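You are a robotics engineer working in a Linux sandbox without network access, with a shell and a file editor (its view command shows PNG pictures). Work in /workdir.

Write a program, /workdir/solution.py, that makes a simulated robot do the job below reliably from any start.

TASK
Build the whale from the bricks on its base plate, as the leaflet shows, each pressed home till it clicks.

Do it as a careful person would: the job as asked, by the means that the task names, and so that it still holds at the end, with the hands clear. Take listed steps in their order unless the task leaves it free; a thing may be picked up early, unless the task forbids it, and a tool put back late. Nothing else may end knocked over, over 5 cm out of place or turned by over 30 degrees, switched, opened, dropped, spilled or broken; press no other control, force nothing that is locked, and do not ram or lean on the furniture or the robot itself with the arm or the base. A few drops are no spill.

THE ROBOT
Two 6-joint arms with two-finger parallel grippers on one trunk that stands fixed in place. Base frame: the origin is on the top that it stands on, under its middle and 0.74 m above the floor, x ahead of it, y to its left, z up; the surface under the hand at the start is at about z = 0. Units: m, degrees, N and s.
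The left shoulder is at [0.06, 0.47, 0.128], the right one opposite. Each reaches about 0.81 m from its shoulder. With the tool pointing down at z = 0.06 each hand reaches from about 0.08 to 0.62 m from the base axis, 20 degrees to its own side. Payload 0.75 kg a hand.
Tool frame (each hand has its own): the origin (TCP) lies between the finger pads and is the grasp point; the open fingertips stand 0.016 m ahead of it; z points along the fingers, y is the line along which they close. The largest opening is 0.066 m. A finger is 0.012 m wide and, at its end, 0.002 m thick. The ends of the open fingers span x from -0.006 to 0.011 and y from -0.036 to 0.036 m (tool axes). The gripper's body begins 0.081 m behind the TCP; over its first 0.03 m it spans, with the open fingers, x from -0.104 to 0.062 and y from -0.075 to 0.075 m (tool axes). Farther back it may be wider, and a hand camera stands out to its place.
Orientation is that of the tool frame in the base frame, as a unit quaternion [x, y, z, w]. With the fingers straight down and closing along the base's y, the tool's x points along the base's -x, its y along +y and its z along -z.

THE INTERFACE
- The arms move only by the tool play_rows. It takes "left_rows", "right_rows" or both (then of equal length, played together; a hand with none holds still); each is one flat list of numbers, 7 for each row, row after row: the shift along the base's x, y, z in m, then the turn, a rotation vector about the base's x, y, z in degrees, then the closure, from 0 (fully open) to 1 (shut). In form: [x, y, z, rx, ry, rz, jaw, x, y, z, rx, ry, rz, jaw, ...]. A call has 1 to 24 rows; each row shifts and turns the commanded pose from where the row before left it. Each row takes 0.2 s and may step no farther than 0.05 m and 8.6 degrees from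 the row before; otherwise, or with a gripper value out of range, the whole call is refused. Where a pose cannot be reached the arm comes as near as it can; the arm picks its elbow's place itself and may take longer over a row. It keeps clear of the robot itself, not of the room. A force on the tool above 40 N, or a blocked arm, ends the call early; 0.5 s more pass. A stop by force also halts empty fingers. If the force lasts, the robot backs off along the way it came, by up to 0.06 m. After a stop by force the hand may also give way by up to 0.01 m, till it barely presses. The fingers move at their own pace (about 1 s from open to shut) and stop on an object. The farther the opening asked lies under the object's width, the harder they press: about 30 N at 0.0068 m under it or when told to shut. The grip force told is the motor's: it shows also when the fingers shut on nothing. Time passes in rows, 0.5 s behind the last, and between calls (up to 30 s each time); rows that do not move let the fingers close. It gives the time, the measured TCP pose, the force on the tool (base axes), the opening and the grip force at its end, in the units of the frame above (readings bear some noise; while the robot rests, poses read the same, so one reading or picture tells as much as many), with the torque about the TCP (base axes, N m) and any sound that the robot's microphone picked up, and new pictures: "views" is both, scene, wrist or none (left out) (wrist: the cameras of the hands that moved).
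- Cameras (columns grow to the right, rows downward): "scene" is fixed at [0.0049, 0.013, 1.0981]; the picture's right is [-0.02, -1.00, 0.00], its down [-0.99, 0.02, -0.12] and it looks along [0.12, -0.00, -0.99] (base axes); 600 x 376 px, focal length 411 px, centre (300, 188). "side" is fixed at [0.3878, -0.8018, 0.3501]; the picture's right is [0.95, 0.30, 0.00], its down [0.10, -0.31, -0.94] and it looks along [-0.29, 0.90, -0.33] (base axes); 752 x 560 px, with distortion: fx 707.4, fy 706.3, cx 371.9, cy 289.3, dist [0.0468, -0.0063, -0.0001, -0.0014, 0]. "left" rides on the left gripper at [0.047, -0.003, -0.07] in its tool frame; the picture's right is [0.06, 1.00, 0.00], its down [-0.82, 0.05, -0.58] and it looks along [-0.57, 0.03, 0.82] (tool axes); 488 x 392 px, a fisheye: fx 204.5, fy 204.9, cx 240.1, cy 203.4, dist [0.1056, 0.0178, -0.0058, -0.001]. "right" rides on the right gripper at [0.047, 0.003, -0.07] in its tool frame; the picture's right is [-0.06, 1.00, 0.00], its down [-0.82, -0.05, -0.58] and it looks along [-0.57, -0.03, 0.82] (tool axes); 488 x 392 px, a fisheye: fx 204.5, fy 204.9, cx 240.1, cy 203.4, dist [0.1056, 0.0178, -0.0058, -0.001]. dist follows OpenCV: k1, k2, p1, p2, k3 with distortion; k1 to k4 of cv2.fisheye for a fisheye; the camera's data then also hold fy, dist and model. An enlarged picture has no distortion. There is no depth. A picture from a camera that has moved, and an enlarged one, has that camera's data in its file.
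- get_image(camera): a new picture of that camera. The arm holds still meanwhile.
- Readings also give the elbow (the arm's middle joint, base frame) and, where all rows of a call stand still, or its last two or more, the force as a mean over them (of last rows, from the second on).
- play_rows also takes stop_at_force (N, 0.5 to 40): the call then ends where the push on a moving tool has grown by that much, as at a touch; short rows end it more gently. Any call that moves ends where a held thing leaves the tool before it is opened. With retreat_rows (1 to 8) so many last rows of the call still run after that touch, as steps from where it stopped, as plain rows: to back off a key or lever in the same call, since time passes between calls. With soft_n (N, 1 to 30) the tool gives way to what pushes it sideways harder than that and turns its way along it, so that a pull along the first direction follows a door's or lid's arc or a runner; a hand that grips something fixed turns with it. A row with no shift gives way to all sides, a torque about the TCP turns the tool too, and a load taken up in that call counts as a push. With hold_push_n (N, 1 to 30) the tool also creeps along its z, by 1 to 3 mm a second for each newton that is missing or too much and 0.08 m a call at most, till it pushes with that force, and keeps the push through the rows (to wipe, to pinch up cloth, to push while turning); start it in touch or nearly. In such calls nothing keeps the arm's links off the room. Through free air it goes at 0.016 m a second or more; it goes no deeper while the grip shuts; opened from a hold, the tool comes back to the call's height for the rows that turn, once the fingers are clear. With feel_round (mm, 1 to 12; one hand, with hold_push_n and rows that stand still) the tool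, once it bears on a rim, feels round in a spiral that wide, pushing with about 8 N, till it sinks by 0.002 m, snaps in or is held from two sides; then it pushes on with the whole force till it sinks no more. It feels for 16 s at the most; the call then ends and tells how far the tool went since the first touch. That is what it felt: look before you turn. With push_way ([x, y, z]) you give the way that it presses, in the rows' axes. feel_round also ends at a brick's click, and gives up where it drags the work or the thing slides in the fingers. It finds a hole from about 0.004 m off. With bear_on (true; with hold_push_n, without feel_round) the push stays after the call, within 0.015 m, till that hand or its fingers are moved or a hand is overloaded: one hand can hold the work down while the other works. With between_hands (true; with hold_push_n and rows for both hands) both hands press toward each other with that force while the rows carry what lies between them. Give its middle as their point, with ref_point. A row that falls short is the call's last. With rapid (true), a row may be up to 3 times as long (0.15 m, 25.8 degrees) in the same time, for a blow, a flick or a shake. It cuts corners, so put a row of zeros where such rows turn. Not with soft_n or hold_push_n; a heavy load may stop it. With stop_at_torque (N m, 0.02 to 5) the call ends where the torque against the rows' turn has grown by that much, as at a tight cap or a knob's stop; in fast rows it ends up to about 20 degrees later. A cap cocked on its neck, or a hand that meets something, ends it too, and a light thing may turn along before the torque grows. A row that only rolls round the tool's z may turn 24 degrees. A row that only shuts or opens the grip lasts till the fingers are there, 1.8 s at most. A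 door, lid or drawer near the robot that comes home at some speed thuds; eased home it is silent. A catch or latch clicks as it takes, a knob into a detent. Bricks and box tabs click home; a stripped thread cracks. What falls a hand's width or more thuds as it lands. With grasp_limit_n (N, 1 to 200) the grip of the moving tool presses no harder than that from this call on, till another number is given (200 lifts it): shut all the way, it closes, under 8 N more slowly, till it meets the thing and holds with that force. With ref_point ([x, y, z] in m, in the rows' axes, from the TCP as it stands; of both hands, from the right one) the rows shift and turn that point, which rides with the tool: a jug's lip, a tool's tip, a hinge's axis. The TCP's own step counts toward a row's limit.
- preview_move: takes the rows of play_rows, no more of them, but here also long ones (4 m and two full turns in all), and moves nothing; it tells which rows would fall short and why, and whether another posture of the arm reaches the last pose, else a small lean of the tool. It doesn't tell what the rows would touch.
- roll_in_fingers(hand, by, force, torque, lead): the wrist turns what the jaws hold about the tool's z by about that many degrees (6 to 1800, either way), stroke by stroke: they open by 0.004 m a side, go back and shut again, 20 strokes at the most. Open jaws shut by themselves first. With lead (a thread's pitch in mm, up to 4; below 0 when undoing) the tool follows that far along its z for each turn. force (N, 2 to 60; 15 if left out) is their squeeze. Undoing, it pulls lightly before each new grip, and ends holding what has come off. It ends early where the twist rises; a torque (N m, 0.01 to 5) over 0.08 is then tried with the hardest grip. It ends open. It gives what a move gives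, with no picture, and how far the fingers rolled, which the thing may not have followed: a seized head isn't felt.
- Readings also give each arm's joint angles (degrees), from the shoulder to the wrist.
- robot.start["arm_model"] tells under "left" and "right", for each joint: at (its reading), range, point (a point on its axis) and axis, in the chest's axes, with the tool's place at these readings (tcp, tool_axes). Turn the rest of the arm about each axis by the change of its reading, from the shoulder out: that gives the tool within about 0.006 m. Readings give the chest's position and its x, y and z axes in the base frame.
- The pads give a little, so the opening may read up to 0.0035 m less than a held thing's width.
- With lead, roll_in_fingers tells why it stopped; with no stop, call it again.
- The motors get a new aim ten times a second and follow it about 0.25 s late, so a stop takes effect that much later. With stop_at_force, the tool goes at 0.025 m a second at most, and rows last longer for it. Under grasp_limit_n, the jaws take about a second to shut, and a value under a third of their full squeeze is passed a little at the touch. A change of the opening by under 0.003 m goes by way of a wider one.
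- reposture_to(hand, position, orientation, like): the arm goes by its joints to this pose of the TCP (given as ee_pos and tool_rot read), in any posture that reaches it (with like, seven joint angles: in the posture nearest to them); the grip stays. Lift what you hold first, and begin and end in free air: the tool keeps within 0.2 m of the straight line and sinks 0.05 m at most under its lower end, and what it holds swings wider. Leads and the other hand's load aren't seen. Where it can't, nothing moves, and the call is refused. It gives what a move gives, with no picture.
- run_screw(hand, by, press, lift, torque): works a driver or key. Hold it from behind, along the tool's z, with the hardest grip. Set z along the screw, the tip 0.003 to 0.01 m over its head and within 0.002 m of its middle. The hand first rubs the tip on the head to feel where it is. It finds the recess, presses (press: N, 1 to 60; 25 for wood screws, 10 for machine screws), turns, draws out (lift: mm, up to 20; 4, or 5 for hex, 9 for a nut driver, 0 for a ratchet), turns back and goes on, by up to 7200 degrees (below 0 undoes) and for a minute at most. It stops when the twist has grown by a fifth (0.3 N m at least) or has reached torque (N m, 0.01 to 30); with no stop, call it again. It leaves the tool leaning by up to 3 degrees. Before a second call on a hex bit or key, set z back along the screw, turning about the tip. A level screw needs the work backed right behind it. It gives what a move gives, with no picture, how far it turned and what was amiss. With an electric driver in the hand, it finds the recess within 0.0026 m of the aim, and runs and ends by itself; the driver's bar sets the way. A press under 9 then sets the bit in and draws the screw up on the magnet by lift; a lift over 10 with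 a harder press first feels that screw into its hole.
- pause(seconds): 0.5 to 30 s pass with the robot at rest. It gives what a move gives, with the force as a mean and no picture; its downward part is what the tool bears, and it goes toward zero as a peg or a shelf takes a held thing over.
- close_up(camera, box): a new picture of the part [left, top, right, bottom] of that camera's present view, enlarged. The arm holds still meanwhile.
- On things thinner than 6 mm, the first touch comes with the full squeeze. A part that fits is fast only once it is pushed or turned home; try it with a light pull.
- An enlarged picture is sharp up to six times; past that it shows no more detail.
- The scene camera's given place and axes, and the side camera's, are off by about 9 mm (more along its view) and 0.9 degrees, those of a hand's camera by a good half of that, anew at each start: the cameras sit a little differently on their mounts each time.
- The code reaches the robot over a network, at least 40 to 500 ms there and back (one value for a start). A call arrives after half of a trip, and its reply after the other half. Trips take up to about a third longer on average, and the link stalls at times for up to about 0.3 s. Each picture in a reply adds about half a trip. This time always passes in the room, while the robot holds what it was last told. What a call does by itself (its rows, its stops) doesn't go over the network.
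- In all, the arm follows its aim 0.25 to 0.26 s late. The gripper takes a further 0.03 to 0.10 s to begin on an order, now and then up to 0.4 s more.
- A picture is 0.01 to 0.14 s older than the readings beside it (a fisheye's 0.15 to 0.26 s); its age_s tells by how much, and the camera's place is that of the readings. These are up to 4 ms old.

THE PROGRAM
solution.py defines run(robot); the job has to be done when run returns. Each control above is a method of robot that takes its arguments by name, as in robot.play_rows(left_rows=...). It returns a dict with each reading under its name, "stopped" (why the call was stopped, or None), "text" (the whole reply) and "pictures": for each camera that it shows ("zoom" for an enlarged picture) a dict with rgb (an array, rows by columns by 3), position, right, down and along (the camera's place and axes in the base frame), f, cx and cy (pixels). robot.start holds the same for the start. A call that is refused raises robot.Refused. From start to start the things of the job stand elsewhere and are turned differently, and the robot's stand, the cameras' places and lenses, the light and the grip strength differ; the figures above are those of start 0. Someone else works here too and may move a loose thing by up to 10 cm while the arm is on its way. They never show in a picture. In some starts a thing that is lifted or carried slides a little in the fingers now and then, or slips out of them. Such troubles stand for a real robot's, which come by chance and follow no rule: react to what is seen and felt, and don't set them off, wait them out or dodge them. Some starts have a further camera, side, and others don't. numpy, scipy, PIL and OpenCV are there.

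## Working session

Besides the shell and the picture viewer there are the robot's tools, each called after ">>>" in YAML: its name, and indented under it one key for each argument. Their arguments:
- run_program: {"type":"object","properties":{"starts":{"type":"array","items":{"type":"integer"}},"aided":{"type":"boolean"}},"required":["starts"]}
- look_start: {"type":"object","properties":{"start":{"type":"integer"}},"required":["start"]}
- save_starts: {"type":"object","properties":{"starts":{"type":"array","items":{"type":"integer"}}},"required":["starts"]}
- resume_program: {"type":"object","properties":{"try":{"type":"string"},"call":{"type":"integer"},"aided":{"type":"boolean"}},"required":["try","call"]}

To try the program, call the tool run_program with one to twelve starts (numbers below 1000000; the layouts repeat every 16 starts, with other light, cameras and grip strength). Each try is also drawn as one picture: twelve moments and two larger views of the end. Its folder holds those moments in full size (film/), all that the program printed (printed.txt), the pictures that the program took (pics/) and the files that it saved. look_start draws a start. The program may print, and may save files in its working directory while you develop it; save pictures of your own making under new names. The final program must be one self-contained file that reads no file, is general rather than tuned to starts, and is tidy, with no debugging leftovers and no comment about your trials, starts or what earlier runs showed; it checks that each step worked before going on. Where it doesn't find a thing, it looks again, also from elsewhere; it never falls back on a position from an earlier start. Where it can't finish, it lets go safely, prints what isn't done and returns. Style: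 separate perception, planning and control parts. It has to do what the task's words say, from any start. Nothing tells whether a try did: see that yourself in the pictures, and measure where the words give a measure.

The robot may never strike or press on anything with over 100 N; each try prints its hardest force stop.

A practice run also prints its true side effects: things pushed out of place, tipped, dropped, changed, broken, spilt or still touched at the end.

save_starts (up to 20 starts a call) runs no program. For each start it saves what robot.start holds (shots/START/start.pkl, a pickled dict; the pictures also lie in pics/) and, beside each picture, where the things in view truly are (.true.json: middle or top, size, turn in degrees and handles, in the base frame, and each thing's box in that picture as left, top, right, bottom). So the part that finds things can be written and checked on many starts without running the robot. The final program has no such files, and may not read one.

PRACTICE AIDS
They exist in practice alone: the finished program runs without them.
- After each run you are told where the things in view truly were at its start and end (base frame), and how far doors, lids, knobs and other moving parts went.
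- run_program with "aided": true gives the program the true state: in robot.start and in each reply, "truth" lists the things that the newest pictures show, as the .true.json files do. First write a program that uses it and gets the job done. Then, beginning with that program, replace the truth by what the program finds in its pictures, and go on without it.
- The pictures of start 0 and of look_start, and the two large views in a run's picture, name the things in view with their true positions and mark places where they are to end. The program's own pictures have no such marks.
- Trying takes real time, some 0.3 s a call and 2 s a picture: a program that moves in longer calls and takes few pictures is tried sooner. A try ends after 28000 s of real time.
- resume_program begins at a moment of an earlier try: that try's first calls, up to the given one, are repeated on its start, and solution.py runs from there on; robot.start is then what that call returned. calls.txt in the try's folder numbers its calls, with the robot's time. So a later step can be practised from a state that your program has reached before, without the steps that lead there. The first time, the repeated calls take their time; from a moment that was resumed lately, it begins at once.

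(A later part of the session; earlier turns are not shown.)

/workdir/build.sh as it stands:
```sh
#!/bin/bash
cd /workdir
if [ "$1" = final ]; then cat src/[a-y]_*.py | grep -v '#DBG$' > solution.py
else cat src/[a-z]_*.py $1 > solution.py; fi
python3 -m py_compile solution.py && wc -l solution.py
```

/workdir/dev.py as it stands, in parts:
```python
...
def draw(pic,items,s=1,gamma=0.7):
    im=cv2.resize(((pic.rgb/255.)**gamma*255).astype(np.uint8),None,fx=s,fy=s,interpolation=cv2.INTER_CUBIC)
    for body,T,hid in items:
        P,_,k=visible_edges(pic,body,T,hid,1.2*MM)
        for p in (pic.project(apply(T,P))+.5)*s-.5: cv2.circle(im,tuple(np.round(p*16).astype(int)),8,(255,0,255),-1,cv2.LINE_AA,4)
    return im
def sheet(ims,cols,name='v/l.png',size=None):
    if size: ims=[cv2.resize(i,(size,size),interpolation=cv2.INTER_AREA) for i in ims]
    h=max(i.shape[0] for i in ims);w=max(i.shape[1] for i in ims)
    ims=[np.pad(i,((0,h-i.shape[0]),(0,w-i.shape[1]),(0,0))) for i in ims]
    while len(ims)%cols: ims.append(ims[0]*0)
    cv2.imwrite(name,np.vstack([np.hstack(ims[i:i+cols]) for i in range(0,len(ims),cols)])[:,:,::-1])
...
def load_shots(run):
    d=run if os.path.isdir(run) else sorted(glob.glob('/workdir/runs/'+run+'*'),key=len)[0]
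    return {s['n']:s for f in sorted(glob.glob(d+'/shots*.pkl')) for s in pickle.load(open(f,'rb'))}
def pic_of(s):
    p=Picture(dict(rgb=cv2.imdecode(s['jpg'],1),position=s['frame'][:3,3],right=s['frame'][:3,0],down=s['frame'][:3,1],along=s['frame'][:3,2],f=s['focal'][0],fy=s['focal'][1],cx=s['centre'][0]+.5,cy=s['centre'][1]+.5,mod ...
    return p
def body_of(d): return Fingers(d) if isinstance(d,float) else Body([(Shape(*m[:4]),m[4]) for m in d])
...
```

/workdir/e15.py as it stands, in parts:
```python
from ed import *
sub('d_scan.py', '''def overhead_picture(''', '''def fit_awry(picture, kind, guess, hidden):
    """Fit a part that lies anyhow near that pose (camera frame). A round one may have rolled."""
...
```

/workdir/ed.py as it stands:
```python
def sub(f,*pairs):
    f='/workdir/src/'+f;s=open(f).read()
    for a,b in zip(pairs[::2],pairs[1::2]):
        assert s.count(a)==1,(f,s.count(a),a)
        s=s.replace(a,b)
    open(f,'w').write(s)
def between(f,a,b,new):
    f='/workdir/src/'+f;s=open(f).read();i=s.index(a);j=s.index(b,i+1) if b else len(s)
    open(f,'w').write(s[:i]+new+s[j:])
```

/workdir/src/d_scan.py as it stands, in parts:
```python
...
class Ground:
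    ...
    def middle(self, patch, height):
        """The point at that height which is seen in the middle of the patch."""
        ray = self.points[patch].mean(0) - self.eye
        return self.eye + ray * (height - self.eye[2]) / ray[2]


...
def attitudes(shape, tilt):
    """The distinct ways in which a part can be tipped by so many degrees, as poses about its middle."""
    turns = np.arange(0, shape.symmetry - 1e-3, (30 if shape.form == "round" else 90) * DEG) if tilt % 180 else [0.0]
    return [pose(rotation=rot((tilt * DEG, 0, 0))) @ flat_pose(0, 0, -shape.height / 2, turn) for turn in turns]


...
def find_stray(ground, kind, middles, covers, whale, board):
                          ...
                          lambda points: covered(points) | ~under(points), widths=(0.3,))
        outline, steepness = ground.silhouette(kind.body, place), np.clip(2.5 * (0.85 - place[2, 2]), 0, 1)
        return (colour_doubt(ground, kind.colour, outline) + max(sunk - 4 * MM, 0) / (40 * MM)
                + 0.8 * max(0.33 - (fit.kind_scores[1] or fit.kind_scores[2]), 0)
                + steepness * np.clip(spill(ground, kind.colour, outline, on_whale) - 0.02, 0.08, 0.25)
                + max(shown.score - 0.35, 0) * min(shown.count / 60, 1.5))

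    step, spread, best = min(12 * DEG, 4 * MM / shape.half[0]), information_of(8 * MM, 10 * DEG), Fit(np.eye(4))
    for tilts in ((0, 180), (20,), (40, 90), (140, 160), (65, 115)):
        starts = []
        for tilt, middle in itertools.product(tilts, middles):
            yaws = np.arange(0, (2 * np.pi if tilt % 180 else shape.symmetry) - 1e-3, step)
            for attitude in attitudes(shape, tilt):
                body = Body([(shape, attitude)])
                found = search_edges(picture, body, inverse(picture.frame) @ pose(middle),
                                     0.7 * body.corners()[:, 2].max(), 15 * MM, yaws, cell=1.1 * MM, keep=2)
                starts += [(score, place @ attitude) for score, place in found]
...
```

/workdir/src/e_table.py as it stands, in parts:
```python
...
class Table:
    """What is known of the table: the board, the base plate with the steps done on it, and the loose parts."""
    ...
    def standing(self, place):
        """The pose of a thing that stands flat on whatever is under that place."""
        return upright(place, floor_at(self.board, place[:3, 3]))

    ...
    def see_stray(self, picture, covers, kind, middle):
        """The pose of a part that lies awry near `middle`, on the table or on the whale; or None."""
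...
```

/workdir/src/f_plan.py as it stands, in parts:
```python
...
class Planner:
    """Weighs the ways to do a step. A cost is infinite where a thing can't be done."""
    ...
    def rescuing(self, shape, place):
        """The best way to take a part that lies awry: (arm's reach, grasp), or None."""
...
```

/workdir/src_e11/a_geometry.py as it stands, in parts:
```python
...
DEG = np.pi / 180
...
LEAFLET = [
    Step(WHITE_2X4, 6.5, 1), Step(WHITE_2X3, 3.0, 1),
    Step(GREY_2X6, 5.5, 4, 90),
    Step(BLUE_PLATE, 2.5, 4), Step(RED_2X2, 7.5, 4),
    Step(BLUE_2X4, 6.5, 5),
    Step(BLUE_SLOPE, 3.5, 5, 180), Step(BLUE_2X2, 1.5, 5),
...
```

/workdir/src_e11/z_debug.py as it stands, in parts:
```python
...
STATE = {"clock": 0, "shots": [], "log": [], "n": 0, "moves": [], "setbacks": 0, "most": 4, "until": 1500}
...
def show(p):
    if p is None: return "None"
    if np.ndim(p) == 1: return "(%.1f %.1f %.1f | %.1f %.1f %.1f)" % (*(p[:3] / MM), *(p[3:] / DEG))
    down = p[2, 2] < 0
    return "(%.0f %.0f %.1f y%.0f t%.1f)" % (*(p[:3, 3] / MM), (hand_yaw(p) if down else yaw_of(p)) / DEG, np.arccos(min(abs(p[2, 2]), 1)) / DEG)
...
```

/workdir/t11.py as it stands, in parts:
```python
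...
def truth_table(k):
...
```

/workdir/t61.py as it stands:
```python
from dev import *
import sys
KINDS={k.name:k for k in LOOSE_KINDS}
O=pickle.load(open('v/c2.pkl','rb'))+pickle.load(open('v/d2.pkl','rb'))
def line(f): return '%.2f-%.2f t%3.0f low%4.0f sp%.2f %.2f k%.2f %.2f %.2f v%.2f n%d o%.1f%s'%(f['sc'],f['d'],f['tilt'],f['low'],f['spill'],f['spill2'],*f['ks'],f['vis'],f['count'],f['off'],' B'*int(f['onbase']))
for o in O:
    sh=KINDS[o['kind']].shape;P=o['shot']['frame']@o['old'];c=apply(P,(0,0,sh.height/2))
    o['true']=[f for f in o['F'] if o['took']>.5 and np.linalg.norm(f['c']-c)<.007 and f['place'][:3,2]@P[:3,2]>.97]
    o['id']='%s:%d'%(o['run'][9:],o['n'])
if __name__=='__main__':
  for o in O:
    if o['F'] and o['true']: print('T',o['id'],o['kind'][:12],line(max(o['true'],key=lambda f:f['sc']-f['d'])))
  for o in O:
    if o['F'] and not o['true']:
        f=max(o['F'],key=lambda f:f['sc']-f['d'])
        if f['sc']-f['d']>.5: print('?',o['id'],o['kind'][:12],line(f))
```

```bash
cd /workdir && cat t56.py | head -30; echo ------; cat t62.py | head -30; grep -n "stray [0-9-]" runs/037_start16/log.txt | tail -12 | cut -c1-70; grep -n "#1[345][0-9] base" runs/037_start16/log.txt
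```

```text
from t11 import *
import sys
rng=np.random.default_rng(int(sys.argv[1]))
if sys.argv[1]=='0':
  for k in LOOSE_KINDS:
    for g in grasps_of(k.shape):
        G=g.tips@pose(rotation=rot((0.1,0,0)));d=difference(laying(k.shape,inverse(G)),G)
        assert np.abs(d[[0,1]]).max()<1e-6 and np.abs(d[3:]).max()<.04,(k.name,d)
def rest(sh,R,xy,tb):
    pts=np.r_[sh.corners,np.c_[sh.studs,np.full(len(sh.studs),sh.height+STUD_H)]]
    P=pose(rotation=R)@pose((0,0,-sh.height/2));P=pose((*xy,0))@P
    return raised(P,floor_at(tb.board,np.r_[xy,0])-apply(P,pts)[:,2].min())
from scipy.spatial import ConvexHull
def topple(sh,R):
    pts=np.r_[sh.corners,np.concatenate([np.c_[sh.studs,np.full(len(sh.studs),sh.height+STUD_H)]+c*STUD_R for c in circle(8)[0]])]-(-.002*(sh.form=='slope'),0,sh.height*(.7 if sh.height<.01 else .55))
    h=lambda R:-(pts@R[2]).min()
    for _ in range(400):
        o=min((rot(a*.01)@R for a in circle(32)[0]),key=h)
        if h(o)>=h(R): break
        R=o
    return R
for n in range(int(sys.argv[2])):
    k=rng.integers(16);tb,Rs=truth_table(k);i=rng.integers(12)
    for s in LEAFLET[:i+1]:
        c=[p for p in tb.loose if p.kind is s.kind];tb.forget(*c[:1])
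    tb.built=LEAFLET[:i];s=LEAFLET[i];sh=s.kind.shape;P=Planner(tb,Rs)
    while True:
        R=topple(sh,Rotation.random(random_state=rng).as_matrix())
        if R[2,2]<.5: break
    while True:
------
from t61 import *
OUT=[]
for o in O[int(sys.argv[2])::2]:
    if len(sys.argv)>3 and o['id'] not in sys.argv[3:]: continue
    p=pic_of(o['shot']);kind=KINDS[o['kind']]
    covers=[(body_of(b),T,m) for b,T,m in o['covers']];whale=(body_of(o['whale'][0]),o['whale'][1])
    f=find_stray(Ground(p,cover(*covers),[o['mid'][:2]-.16,o['mid'][:2]+.16]),kind,o['middles'],covers,whale,o['board'])
    P=p.frame@f.pose;P0=p.frame@o['old'];c=(0,0,kind.shape.height/2);same=np.linalg.norm(apply(P,c)-apply(P0,c))<.007 and P[:3,2]@P0[:3,2]>.97
    print('T' if o['took']>.5 else '?','=' if same else '#',o['id'],o['kind'][:12],'old %.2f new %.2f t%.0f'%(o['oldscore'],f.score,tilt_of(P)/DEG),flush=True)
    OUT.append((o['run'],o['n'],kind.name,f.pose,f.score,0,0))
pickle.dump(OUT,open('v/%s.pkl'%sys.argv[1],'wb'))
161:  148 stray 0.70 (258 105 18.6 y66 t0.5) 13 [((0, 180), 0.7, 398)]
542:  464 stray 0.20 (271 491 19.6 y141 t62.5) 2 [((0, 180), 0.09, 182
548:  478 stray 0.00 (284 395 156.8 y49 t34.8) 0 [((0, 180), 0.0, 0), 
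554:  487 stray 0.59 (261 500 13.6 y145 t89.3) 2 [((0, 180), 0.18, 252
748:  650 stray 0.15 (242 165 41.1 y87 t63.2) 16 [((0, 180), 0.0, 0), 
753:  684 stray 0.11 (230 171 26.5 y121 t25.0) 16 [((0, 180), 0.07, 53
758:  718 stray 0.30 (222 105 59.0 y-25 t73.8) 18 [((0, 180), 0.0, 0),
764:  752 stray 0.00 (103 36 154.4 y-176 t35.0) 2 [((0, 180), 0.0, 0),
772:  774 stray 0.00 (116 -60 155.0 y-3 t34.7) 0 [((0, 180), 0.0, 0), 
867:  882 stray 0.00 (196 132 189.7 y-105 t34.9) 16 [((0, 180), 0.0, 0
872:  917 stray 0.15 (231 157 21.9 y-57 t87.4) 16 [((0, 180), 0.11, 53
747:  650   #132 base
751:  684   #133 base
756:  718   #134 base
866:  882   #153 base
870:  917   #154 base
```

```bash
cd /workdir && cat > e18.py <<'E'
from ed import *
sub('d_scan.py','''    """The distinct ways in which a part can be tipped by so many degrees, as poses about its middle."""
    turns = np.arange(0, shape.symmetry - 1e-3, (30 if shape.form == "round" else 90) * DEG) if tilt % 180 else [0.0]
''','''    """The ways in which a part can be tipped by so many degrees, as poses about its middle.

    It is tipped over an edge or, if it leans half way to its side, over a corner.
    """
    first, step = (45 if tilt % 90 == 45 else 0) * DEG, (30 if shape.form == "round" else 90) * DEG
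    turns = np.arange(first, shape.symmetry - 1e-3, step) if tilt % 180 else [0.0]
''','''(140, 160), (65, 115)):''','''(140, 160), (65, 115), (45, 135)):''')
E
python3 e18.py; cat > t68.py <<'E'
from dev import *
import sys
S=load_shots('037_start16');ims=[]
for n in map(int,sys.argv[2:]):
    sh=S[n];e=sh['extra'];p=pic_of(sh);tb=Table();tb.board=e['board'];tb.built=LEAFLET[:8]
    tb.base=tb.standing(p.frame@sh['items'][0][2]);kind=LEAFLET[8].kind
    covers=[(body_of(b),T,m) for b,T,m in e['covers']];t=time.time()
    P=tb.see_stray(p,covers,kind,tb.base[:3,3]);print(n,STATE['log'][-1][:260],'%.0fs'%(time.time()-t),flush=True)
    ims.append(draw(p,[(kind.body,STATE['shots'][-1]['items'][-1][2],None)],1))
sheet(ims,3,'v/%s.png'%sys.argv[1],500)
E
export OMP_NUM_THREADS=1; python3 t68.py a 132 133 134 & python3 t68.py b 153 154; wait; python3 -c "
import cv2,numpy as np
cv2.imwrite('v/l.png',np.vstack([cv2.imread('v/a.png'),cv2.imread('v/b.png')]))"
```

```text
153     0 stray 0.55 (235 168 33.1 y-55 t47.4) 16 [((0, 180), 0.0, 0), ((20,), 0.0, 0), ((40, 90), 0.0, 0), ((140, 160), 0.0, 0), ((65, 115), 0.03, 144), ((45, 135), 0.55, 431)] 37s
132     0 stray 0.55 (235 168 33.2 y-55 t47.5) 16 [((0, 180), 0.0, 0), ((20,), 0.0, 0), ((40, 90), 0.0, 0), ((140, 160), 0.0, 0), ((65, 115), 0.2, 272), ((45, 135), 0.55, 432)] 37s
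154     0 stray 0.61 (231 165 33.4 y-55 t47.1) 16 [((0, 180), 0.12, 537), ((20,), 0.12, 537), ((40, 90), 0.14, 129), ((140, 160), 0.14, 537), ((65, 115), 0.21, 180), ((45, 135), 0.61, 455)] 35s
133     0 stray 0.60 (231 166 33.4 y-55 t47.1) 16 [((0, 180), 0.1, 519), ((20,), 0.1, 519), ((40, 90), 0.1, 519), ((140, 160), 0.12, 536), ((65, 115), 0.12, 536), ((45, 135), 0.6, 453)] 35s
134     0 stray 0.51 (235 168 32.4 y-55 t47.0) 18 [((0, 180), 0.0, 0), ((20,), 0.0, 0), ((40, 90), 0.0, 0), ((140, 160), 0.0, 0), ((65, 115), 0.27, 240), ((45, 135), 0.51, 416)] 40s
```

View /workdir/v/l.png

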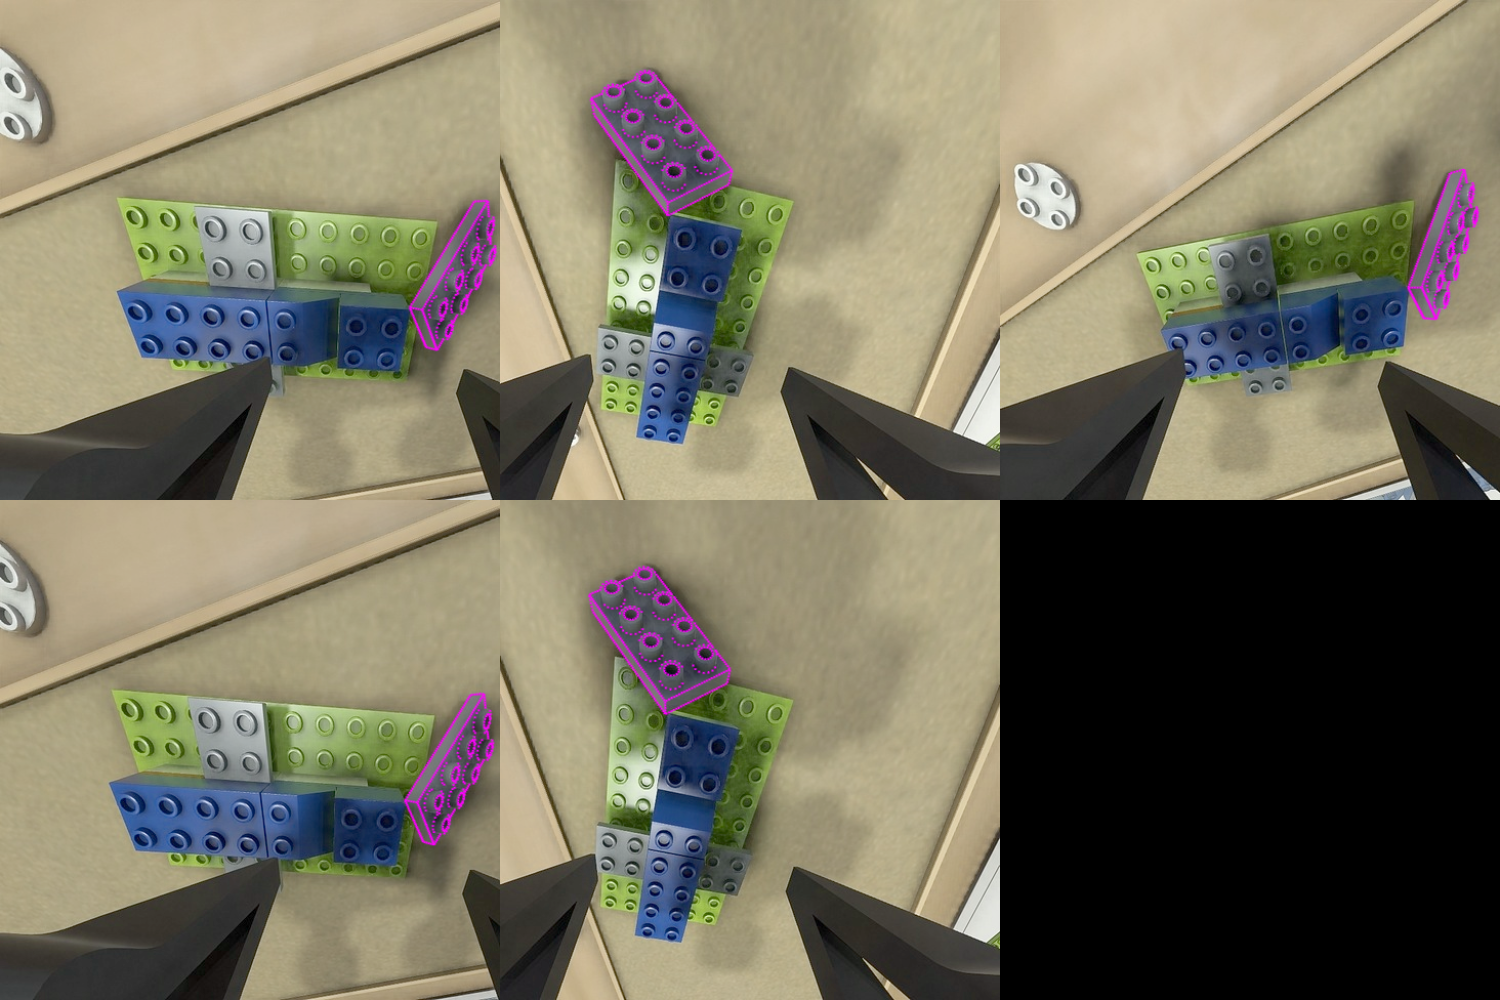

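```bash
cd /workdir && export OMP_NUM_THREADS=1; cat > t69.py <<'E'
from t11 import *
tb,Rs=truth_table(0);tb.built=LEAFLET[:8];tb.loose=[]
S=load_shots('037_start16');sh=S[133];e=sh['extra'];p=pic_of(sh);tb.board=e['board']
tb.base=tb.standing(p.frame@sh['items'][0][2]);kind=LEAFLET[8].kind
P=tb.see_stray(p,[(body_of(b),T,m) for b,T,m in e['covers']],kind,tb.base[:3,3])
w=Planner(tb,Rs).rescuing(kind.shape,P);print(show(P),P[2,:3],w and (show(P@w[1].tips),w[1].oddities,w[1].opening))
E
python3 t69.py 2>&1 | tail -3; cat t61.py | head -30; (time (timeout 520 python3 t62.py o1 0 > v/o1.txt & timeout 520 python3 t62.py o2 1 > v/o2.txt; wait)) 2>&1 | grep real; cat v/o1.txt v/o2.txt | wc -l; cat v/o1.txt v/o2.txt | grep -v "^T =" 
```

```text
(231 166 33.4 y-55 t47.1) [ 0.6  -0.41  0.68] ('(232 168 35.6 y-75 t34.4)', np.float64(5.305608261634488), np.float64(0.046))
from dev import *
import sys
KINDS={k.name:k for k in LOOSE_KINDS}
O=pickle.load(open('v/c2.pkl','rb'))+pickle.load(open('v/d2.pkl','rb'))
def line(f): return '%.2f-%.2f t%3.0f low%4.0f sp%.2f %.2f k%.2f %.2f %.2f v%.2f n%d o%.1f%s'%(f['sc'],f['d'],f['tilt'],f['low'],f['spill'],f['spill2'],*f['ks'],f['vis'],f['count'],f['off'],' B'*int(f['onbase']))
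for o in O:
    sh=KINDS[o['kind']].shape;P=o['shot']['frame']@o['old'];c=apply(P,(0,0,sh.height/2))
    o['true']=[f for f in o['F'] if o['took']>.5 and np.linalg.norm(f['c']-c)<.007 and f['place'][:3,2]@P[:3,2]>.97]
    o['id']='%s:%d'%(o['run'][9:],o['n'])
if __name__=='__main__':
  for o in O:
    if o['F'] and o['true']: print('T',o['id'],o['kind'][:12],line(max(o['true'],key=lambda f:f['sc']-f['d'])))
  for o in O:
    if o['F'] and not o['true']:
        f=max(o['F'],key=lambda f:f['sc']-f['d'])
        if f['sc']-f['d']>.5: print('?',o['id'],o['kind'][:12],line(f))
real	8m13.932s
122
? # 1:70 red 2x2 plat old 0.52 new 0.29 t130
? # 1:76 red 2x2 plat old 0.46 new 0.33 t150
? # 1:82 red 2x2 plat old 0.32 new 0.31 t129
? # 1:86 red 2x2 plat old 0.44 new 0.35 t132
? # 10:35 blue sloped  old 0.65 new 0.49 t6
? # 10:67 red 2x2 plat old 0.41 new 0.47 t26
? # 10:90 light blue r old 0.44 new 0.52 t63
? = 10:94 light blue r old 0.22 new 0.48 t64
? # 10:96 light blue r old 0.26 new 0.43 t66
? # 14:83 blue 2x4 bri old 0.18 new 0.04 t114
? # 16:102 blue sloped  old 0.52 new 0.56 t140
? # 16:140 grey 2x4 pla old 0.43 new 0.62 t177
? # 3:13 white 2x4 br old 0.55 new 0.50 t3
? = 3:17 white 2x4 br old 0.59 new 0.59 t55
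? # 3:21 white 2x4 br old 0.53 new 0.50 t57
? # 13:70 light blue r old 0.30 new 0.69 t180
? # 13:74 light blue r old 0.44 new 0.69 t179
? # 13:78 light blue r old 0.41 new 0.74 t179
? # 13:80 light blue r old 0.00 new 0.32 t88
? # 13:82 light blue r old 0.00 new 0.18 t141
? = 13:84 light blue r old 0.00 new 0.00 t144
? = 13:99 blue sloped  old 0.00 new 0.00 t145
? # 13:101 blue sloped  old 0.65 new 0.57 t6
? # 13:107 blue sloped  old 0.50 new 0.32 t12
? # 92:55 blue sloped  old 0.42 new 0.56 t140
? # 92:61 blue sloped  old 0.55 new 0.55 t139
? = 92:71 light blue r old 0.00 new 0.00 t145
? = 92:73 light blue r old 0.00 new 0.00 t145
? # 92:75 light blue r old 0.31 new 0.26 t127
? # 92:77 light blue r old 0.35 new 0.39 t87
? = 92:79 light blue r old 0.00 new 0.00 t145
? = 4:52 blue 2x4 pla old 0.43 new 0.40 t41
? # 4:56 blue 2x4 pla old 0.57 new 0.44 t43
? = 4:60 blue 2x4 pla old 0.62 new 0.55 t42
? = 4:65 blue 2x4 pla old 0.49 new 0.47 t43
? = 5:91 light blue r old 0.00 new 0.00 t145
? # 5:93 light blue r old 0.40 new 0.42 t89
? = 5:95 light blue r old 0.00 new 0.00 t146
? # 91:13 blue 2x2 bri old 0.00 new 0.67 t1
? # 91:57 red 2x2 plat old 0.43 new 0.38 t166
? # 91:63 red 2x2 plat old 0.42 new 0.53 t178
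? # 1:73 red 2x2 plat old 0.53 new 0.39 t150
? # 1:79 red 2x2 plat old 0.43 new 0.38 t151
? # 1:83 red 2x2 plat old 0.54 new 0.40 t41
? # 1:89 red 2x2 plat old 0.47 new 0.35 t150
? # 10:32 blue sloped  old 0.61 new 0.49 t8
? # 10:93 light blue r old 0.28 new 0.43 t58
? # 10:95 light blue r old 0.00 new 0.17 t90
? # 10:97 light blue r old 0.21 new 0.54 t66
? # 14:82 blue 2x4 bri old 0.07 new 0.03 t136
? # 14:84 blue 2x4 bri old 0.23 new 0.02 t112
? # 14:101 blue sloped  old 0.41 new 0.54 t15
? # 16:105 blue sloped  old 0.48 new 0.53 t139
? # 16:143 grey 2x4 pla old 0.44 new 0.63 t177
? # 22:88 blue 2x2 bri old 0.00 new 0.14 t49
? = 3:11 white 2x4 br old 0.71 new 0.71 t55
? = 3:15 white 2x4 br old 0.54 new 0.54 t56
? = 3:19 white 2x4 br old 0.61 new 0.61 t56
? = 3:24 white 2x4 br old 0.65 new 0.65 t55
? # 13:71 light blue r old 0.46 new 0.69 t179
? # 13:77 light blue r old 0.34 new 0.69 t180
? # 13:79 light blue r old 0.00 new 0.38 t60
? # 13:81 light blue r old 0.00 new 0.27 t31
? # 13:83 light blue r old 0.00 new 0.50 t137
? = 13:85 light blue r old 0.00 new 0.00 t145
? = 13:100 blue sloped  old 0.00 new 0.00 t145
? # 13:104 blue sloped  old 0.56 new 0.45 t100
? # 13:110 blue sloped  old 0.56 new 0.47 t115
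? # 92:52 blue sloped  old 0.44 new 0.50 t139
? # 92:58 blue sloped  old 0.53 new 0.66 t139
? # 92:64 blue sloped  old 0.45 new 0.60 t140
? # 92:72 light blue r old 0.35 new 0.33 t23
? # 92:74 light blue r old 0.00 new 0.13 t10
? # 92:76 light blue r old 0.19 new 0.09 t0
? # 92:78 light blue r old 0.38 new 0.22 t3
? # 4:51 blue 2x4 pla old 0.38 new 0.39 t30
? = 4:54 blue 2x4 pla old 0.59 new 0.53 t43
? = 4:58 blue 2x4 pla old 0.55 new 0.50 t43
? # 4:62 blue 2x4 pla old 0.45 new 0.28 t43
? # 5:88 light blue r old 0.51 new 0.39 t92
? # 5:92 light blue r old 0.00 new 0.39 t0
? # 5:94 light blue r old 0.36 new 0.52 t89
? # 5:96 light blue r old 0.00 new 0.22 t6
? # 91:39 light blue r old 0.00 new 0.32 t137
T # 91:59 red 2x2 plat old 0.49 new 0.67 t179
T # 91:64 red 2x2 plat old 0.43 new 0.54 t179
```

```bash
cd /workdir && ls -lt v/*.pkl | head -8; grep -n "FAIR_FIT *[,=]" src/b_fit.py | head -2; python3 - <<'E'
import pickle,glob,os
fs=sorted(glob.glob('v/*.pkl'),key=os.path.getmtime)
new={(o[0],o[1]):o for f in fs[-2:] for o in pickle.load(open(f,'rb'))}
old={}
for f in fs[-10:-2]:
    try:
        for o in pickle.load(open(f,'rb')): old[(o[0],o[1])]=o
    except Exception as e: pass
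ch=[k for k in new if k in old and abs(new[k][4]-old[k][4])>0.01]
print(len(old),len(new))
for k in ch: print(k,new[k][2],'%.2f -> %.2f'%(old[k][4],new[k][4]))
E
```

```text
-rw-r--r-- 1 agent agent   12232 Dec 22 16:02 v/o2.pkl
-rw-r--r-- 1 agent agent   12186 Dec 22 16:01 v/o1.pkl
-rw-r--r-- 1 agent agent   12232 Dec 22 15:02 v/b.pkl
-rw-r--r-- 1 agent agent   12186 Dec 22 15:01 v/a.pkl
-rw-r--r-- 1 agent agent   12222 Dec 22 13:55 v/b_e11.pkl
-rw-r--r-- 1 agent agent   12186 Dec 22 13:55 v/a_e11.pkl
-rw-r--r-- 1 agent agent 2918104 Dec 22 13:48 v/c2.pkl
-rw-r--r-- 1 agent agent 3275183 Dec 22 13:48 v/d2.pkl
122 122
('031_start1', 76) red 2x2 plate 0.29 -> 0.33
('031_start1', 73) red 2x2 plate 0.29 -> 0.39
('031_start1', 79) red 2x2 plate 0.34 -> 0.38
('031_start1', 89) red 2x2 plate 0.30 -> 0.35
('031_start13', 83) light blue round brick 0.45 -> 0.50
('031_start91', 39) light blue round brick 0.30 -> 0.32
```

```bash
cd /workdir && ./build.sh final && awk 'length>120{print FNR": "$0}' solution.py; python3 lint.py; cat ov0.py; rm -rf src_041; cp -r src src_041; cp solution.py sol_041.py; ./build.sh ov0.py
```

```text
2854 solution.py
unused arg edges _eye
unused arg edges _spacing
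undefined set()
no docstring: ['_outer_edges', '_stud_edges']
2854 lines
STATE["until"]=1500; STATE["most"]=7
2932 solution.py
```

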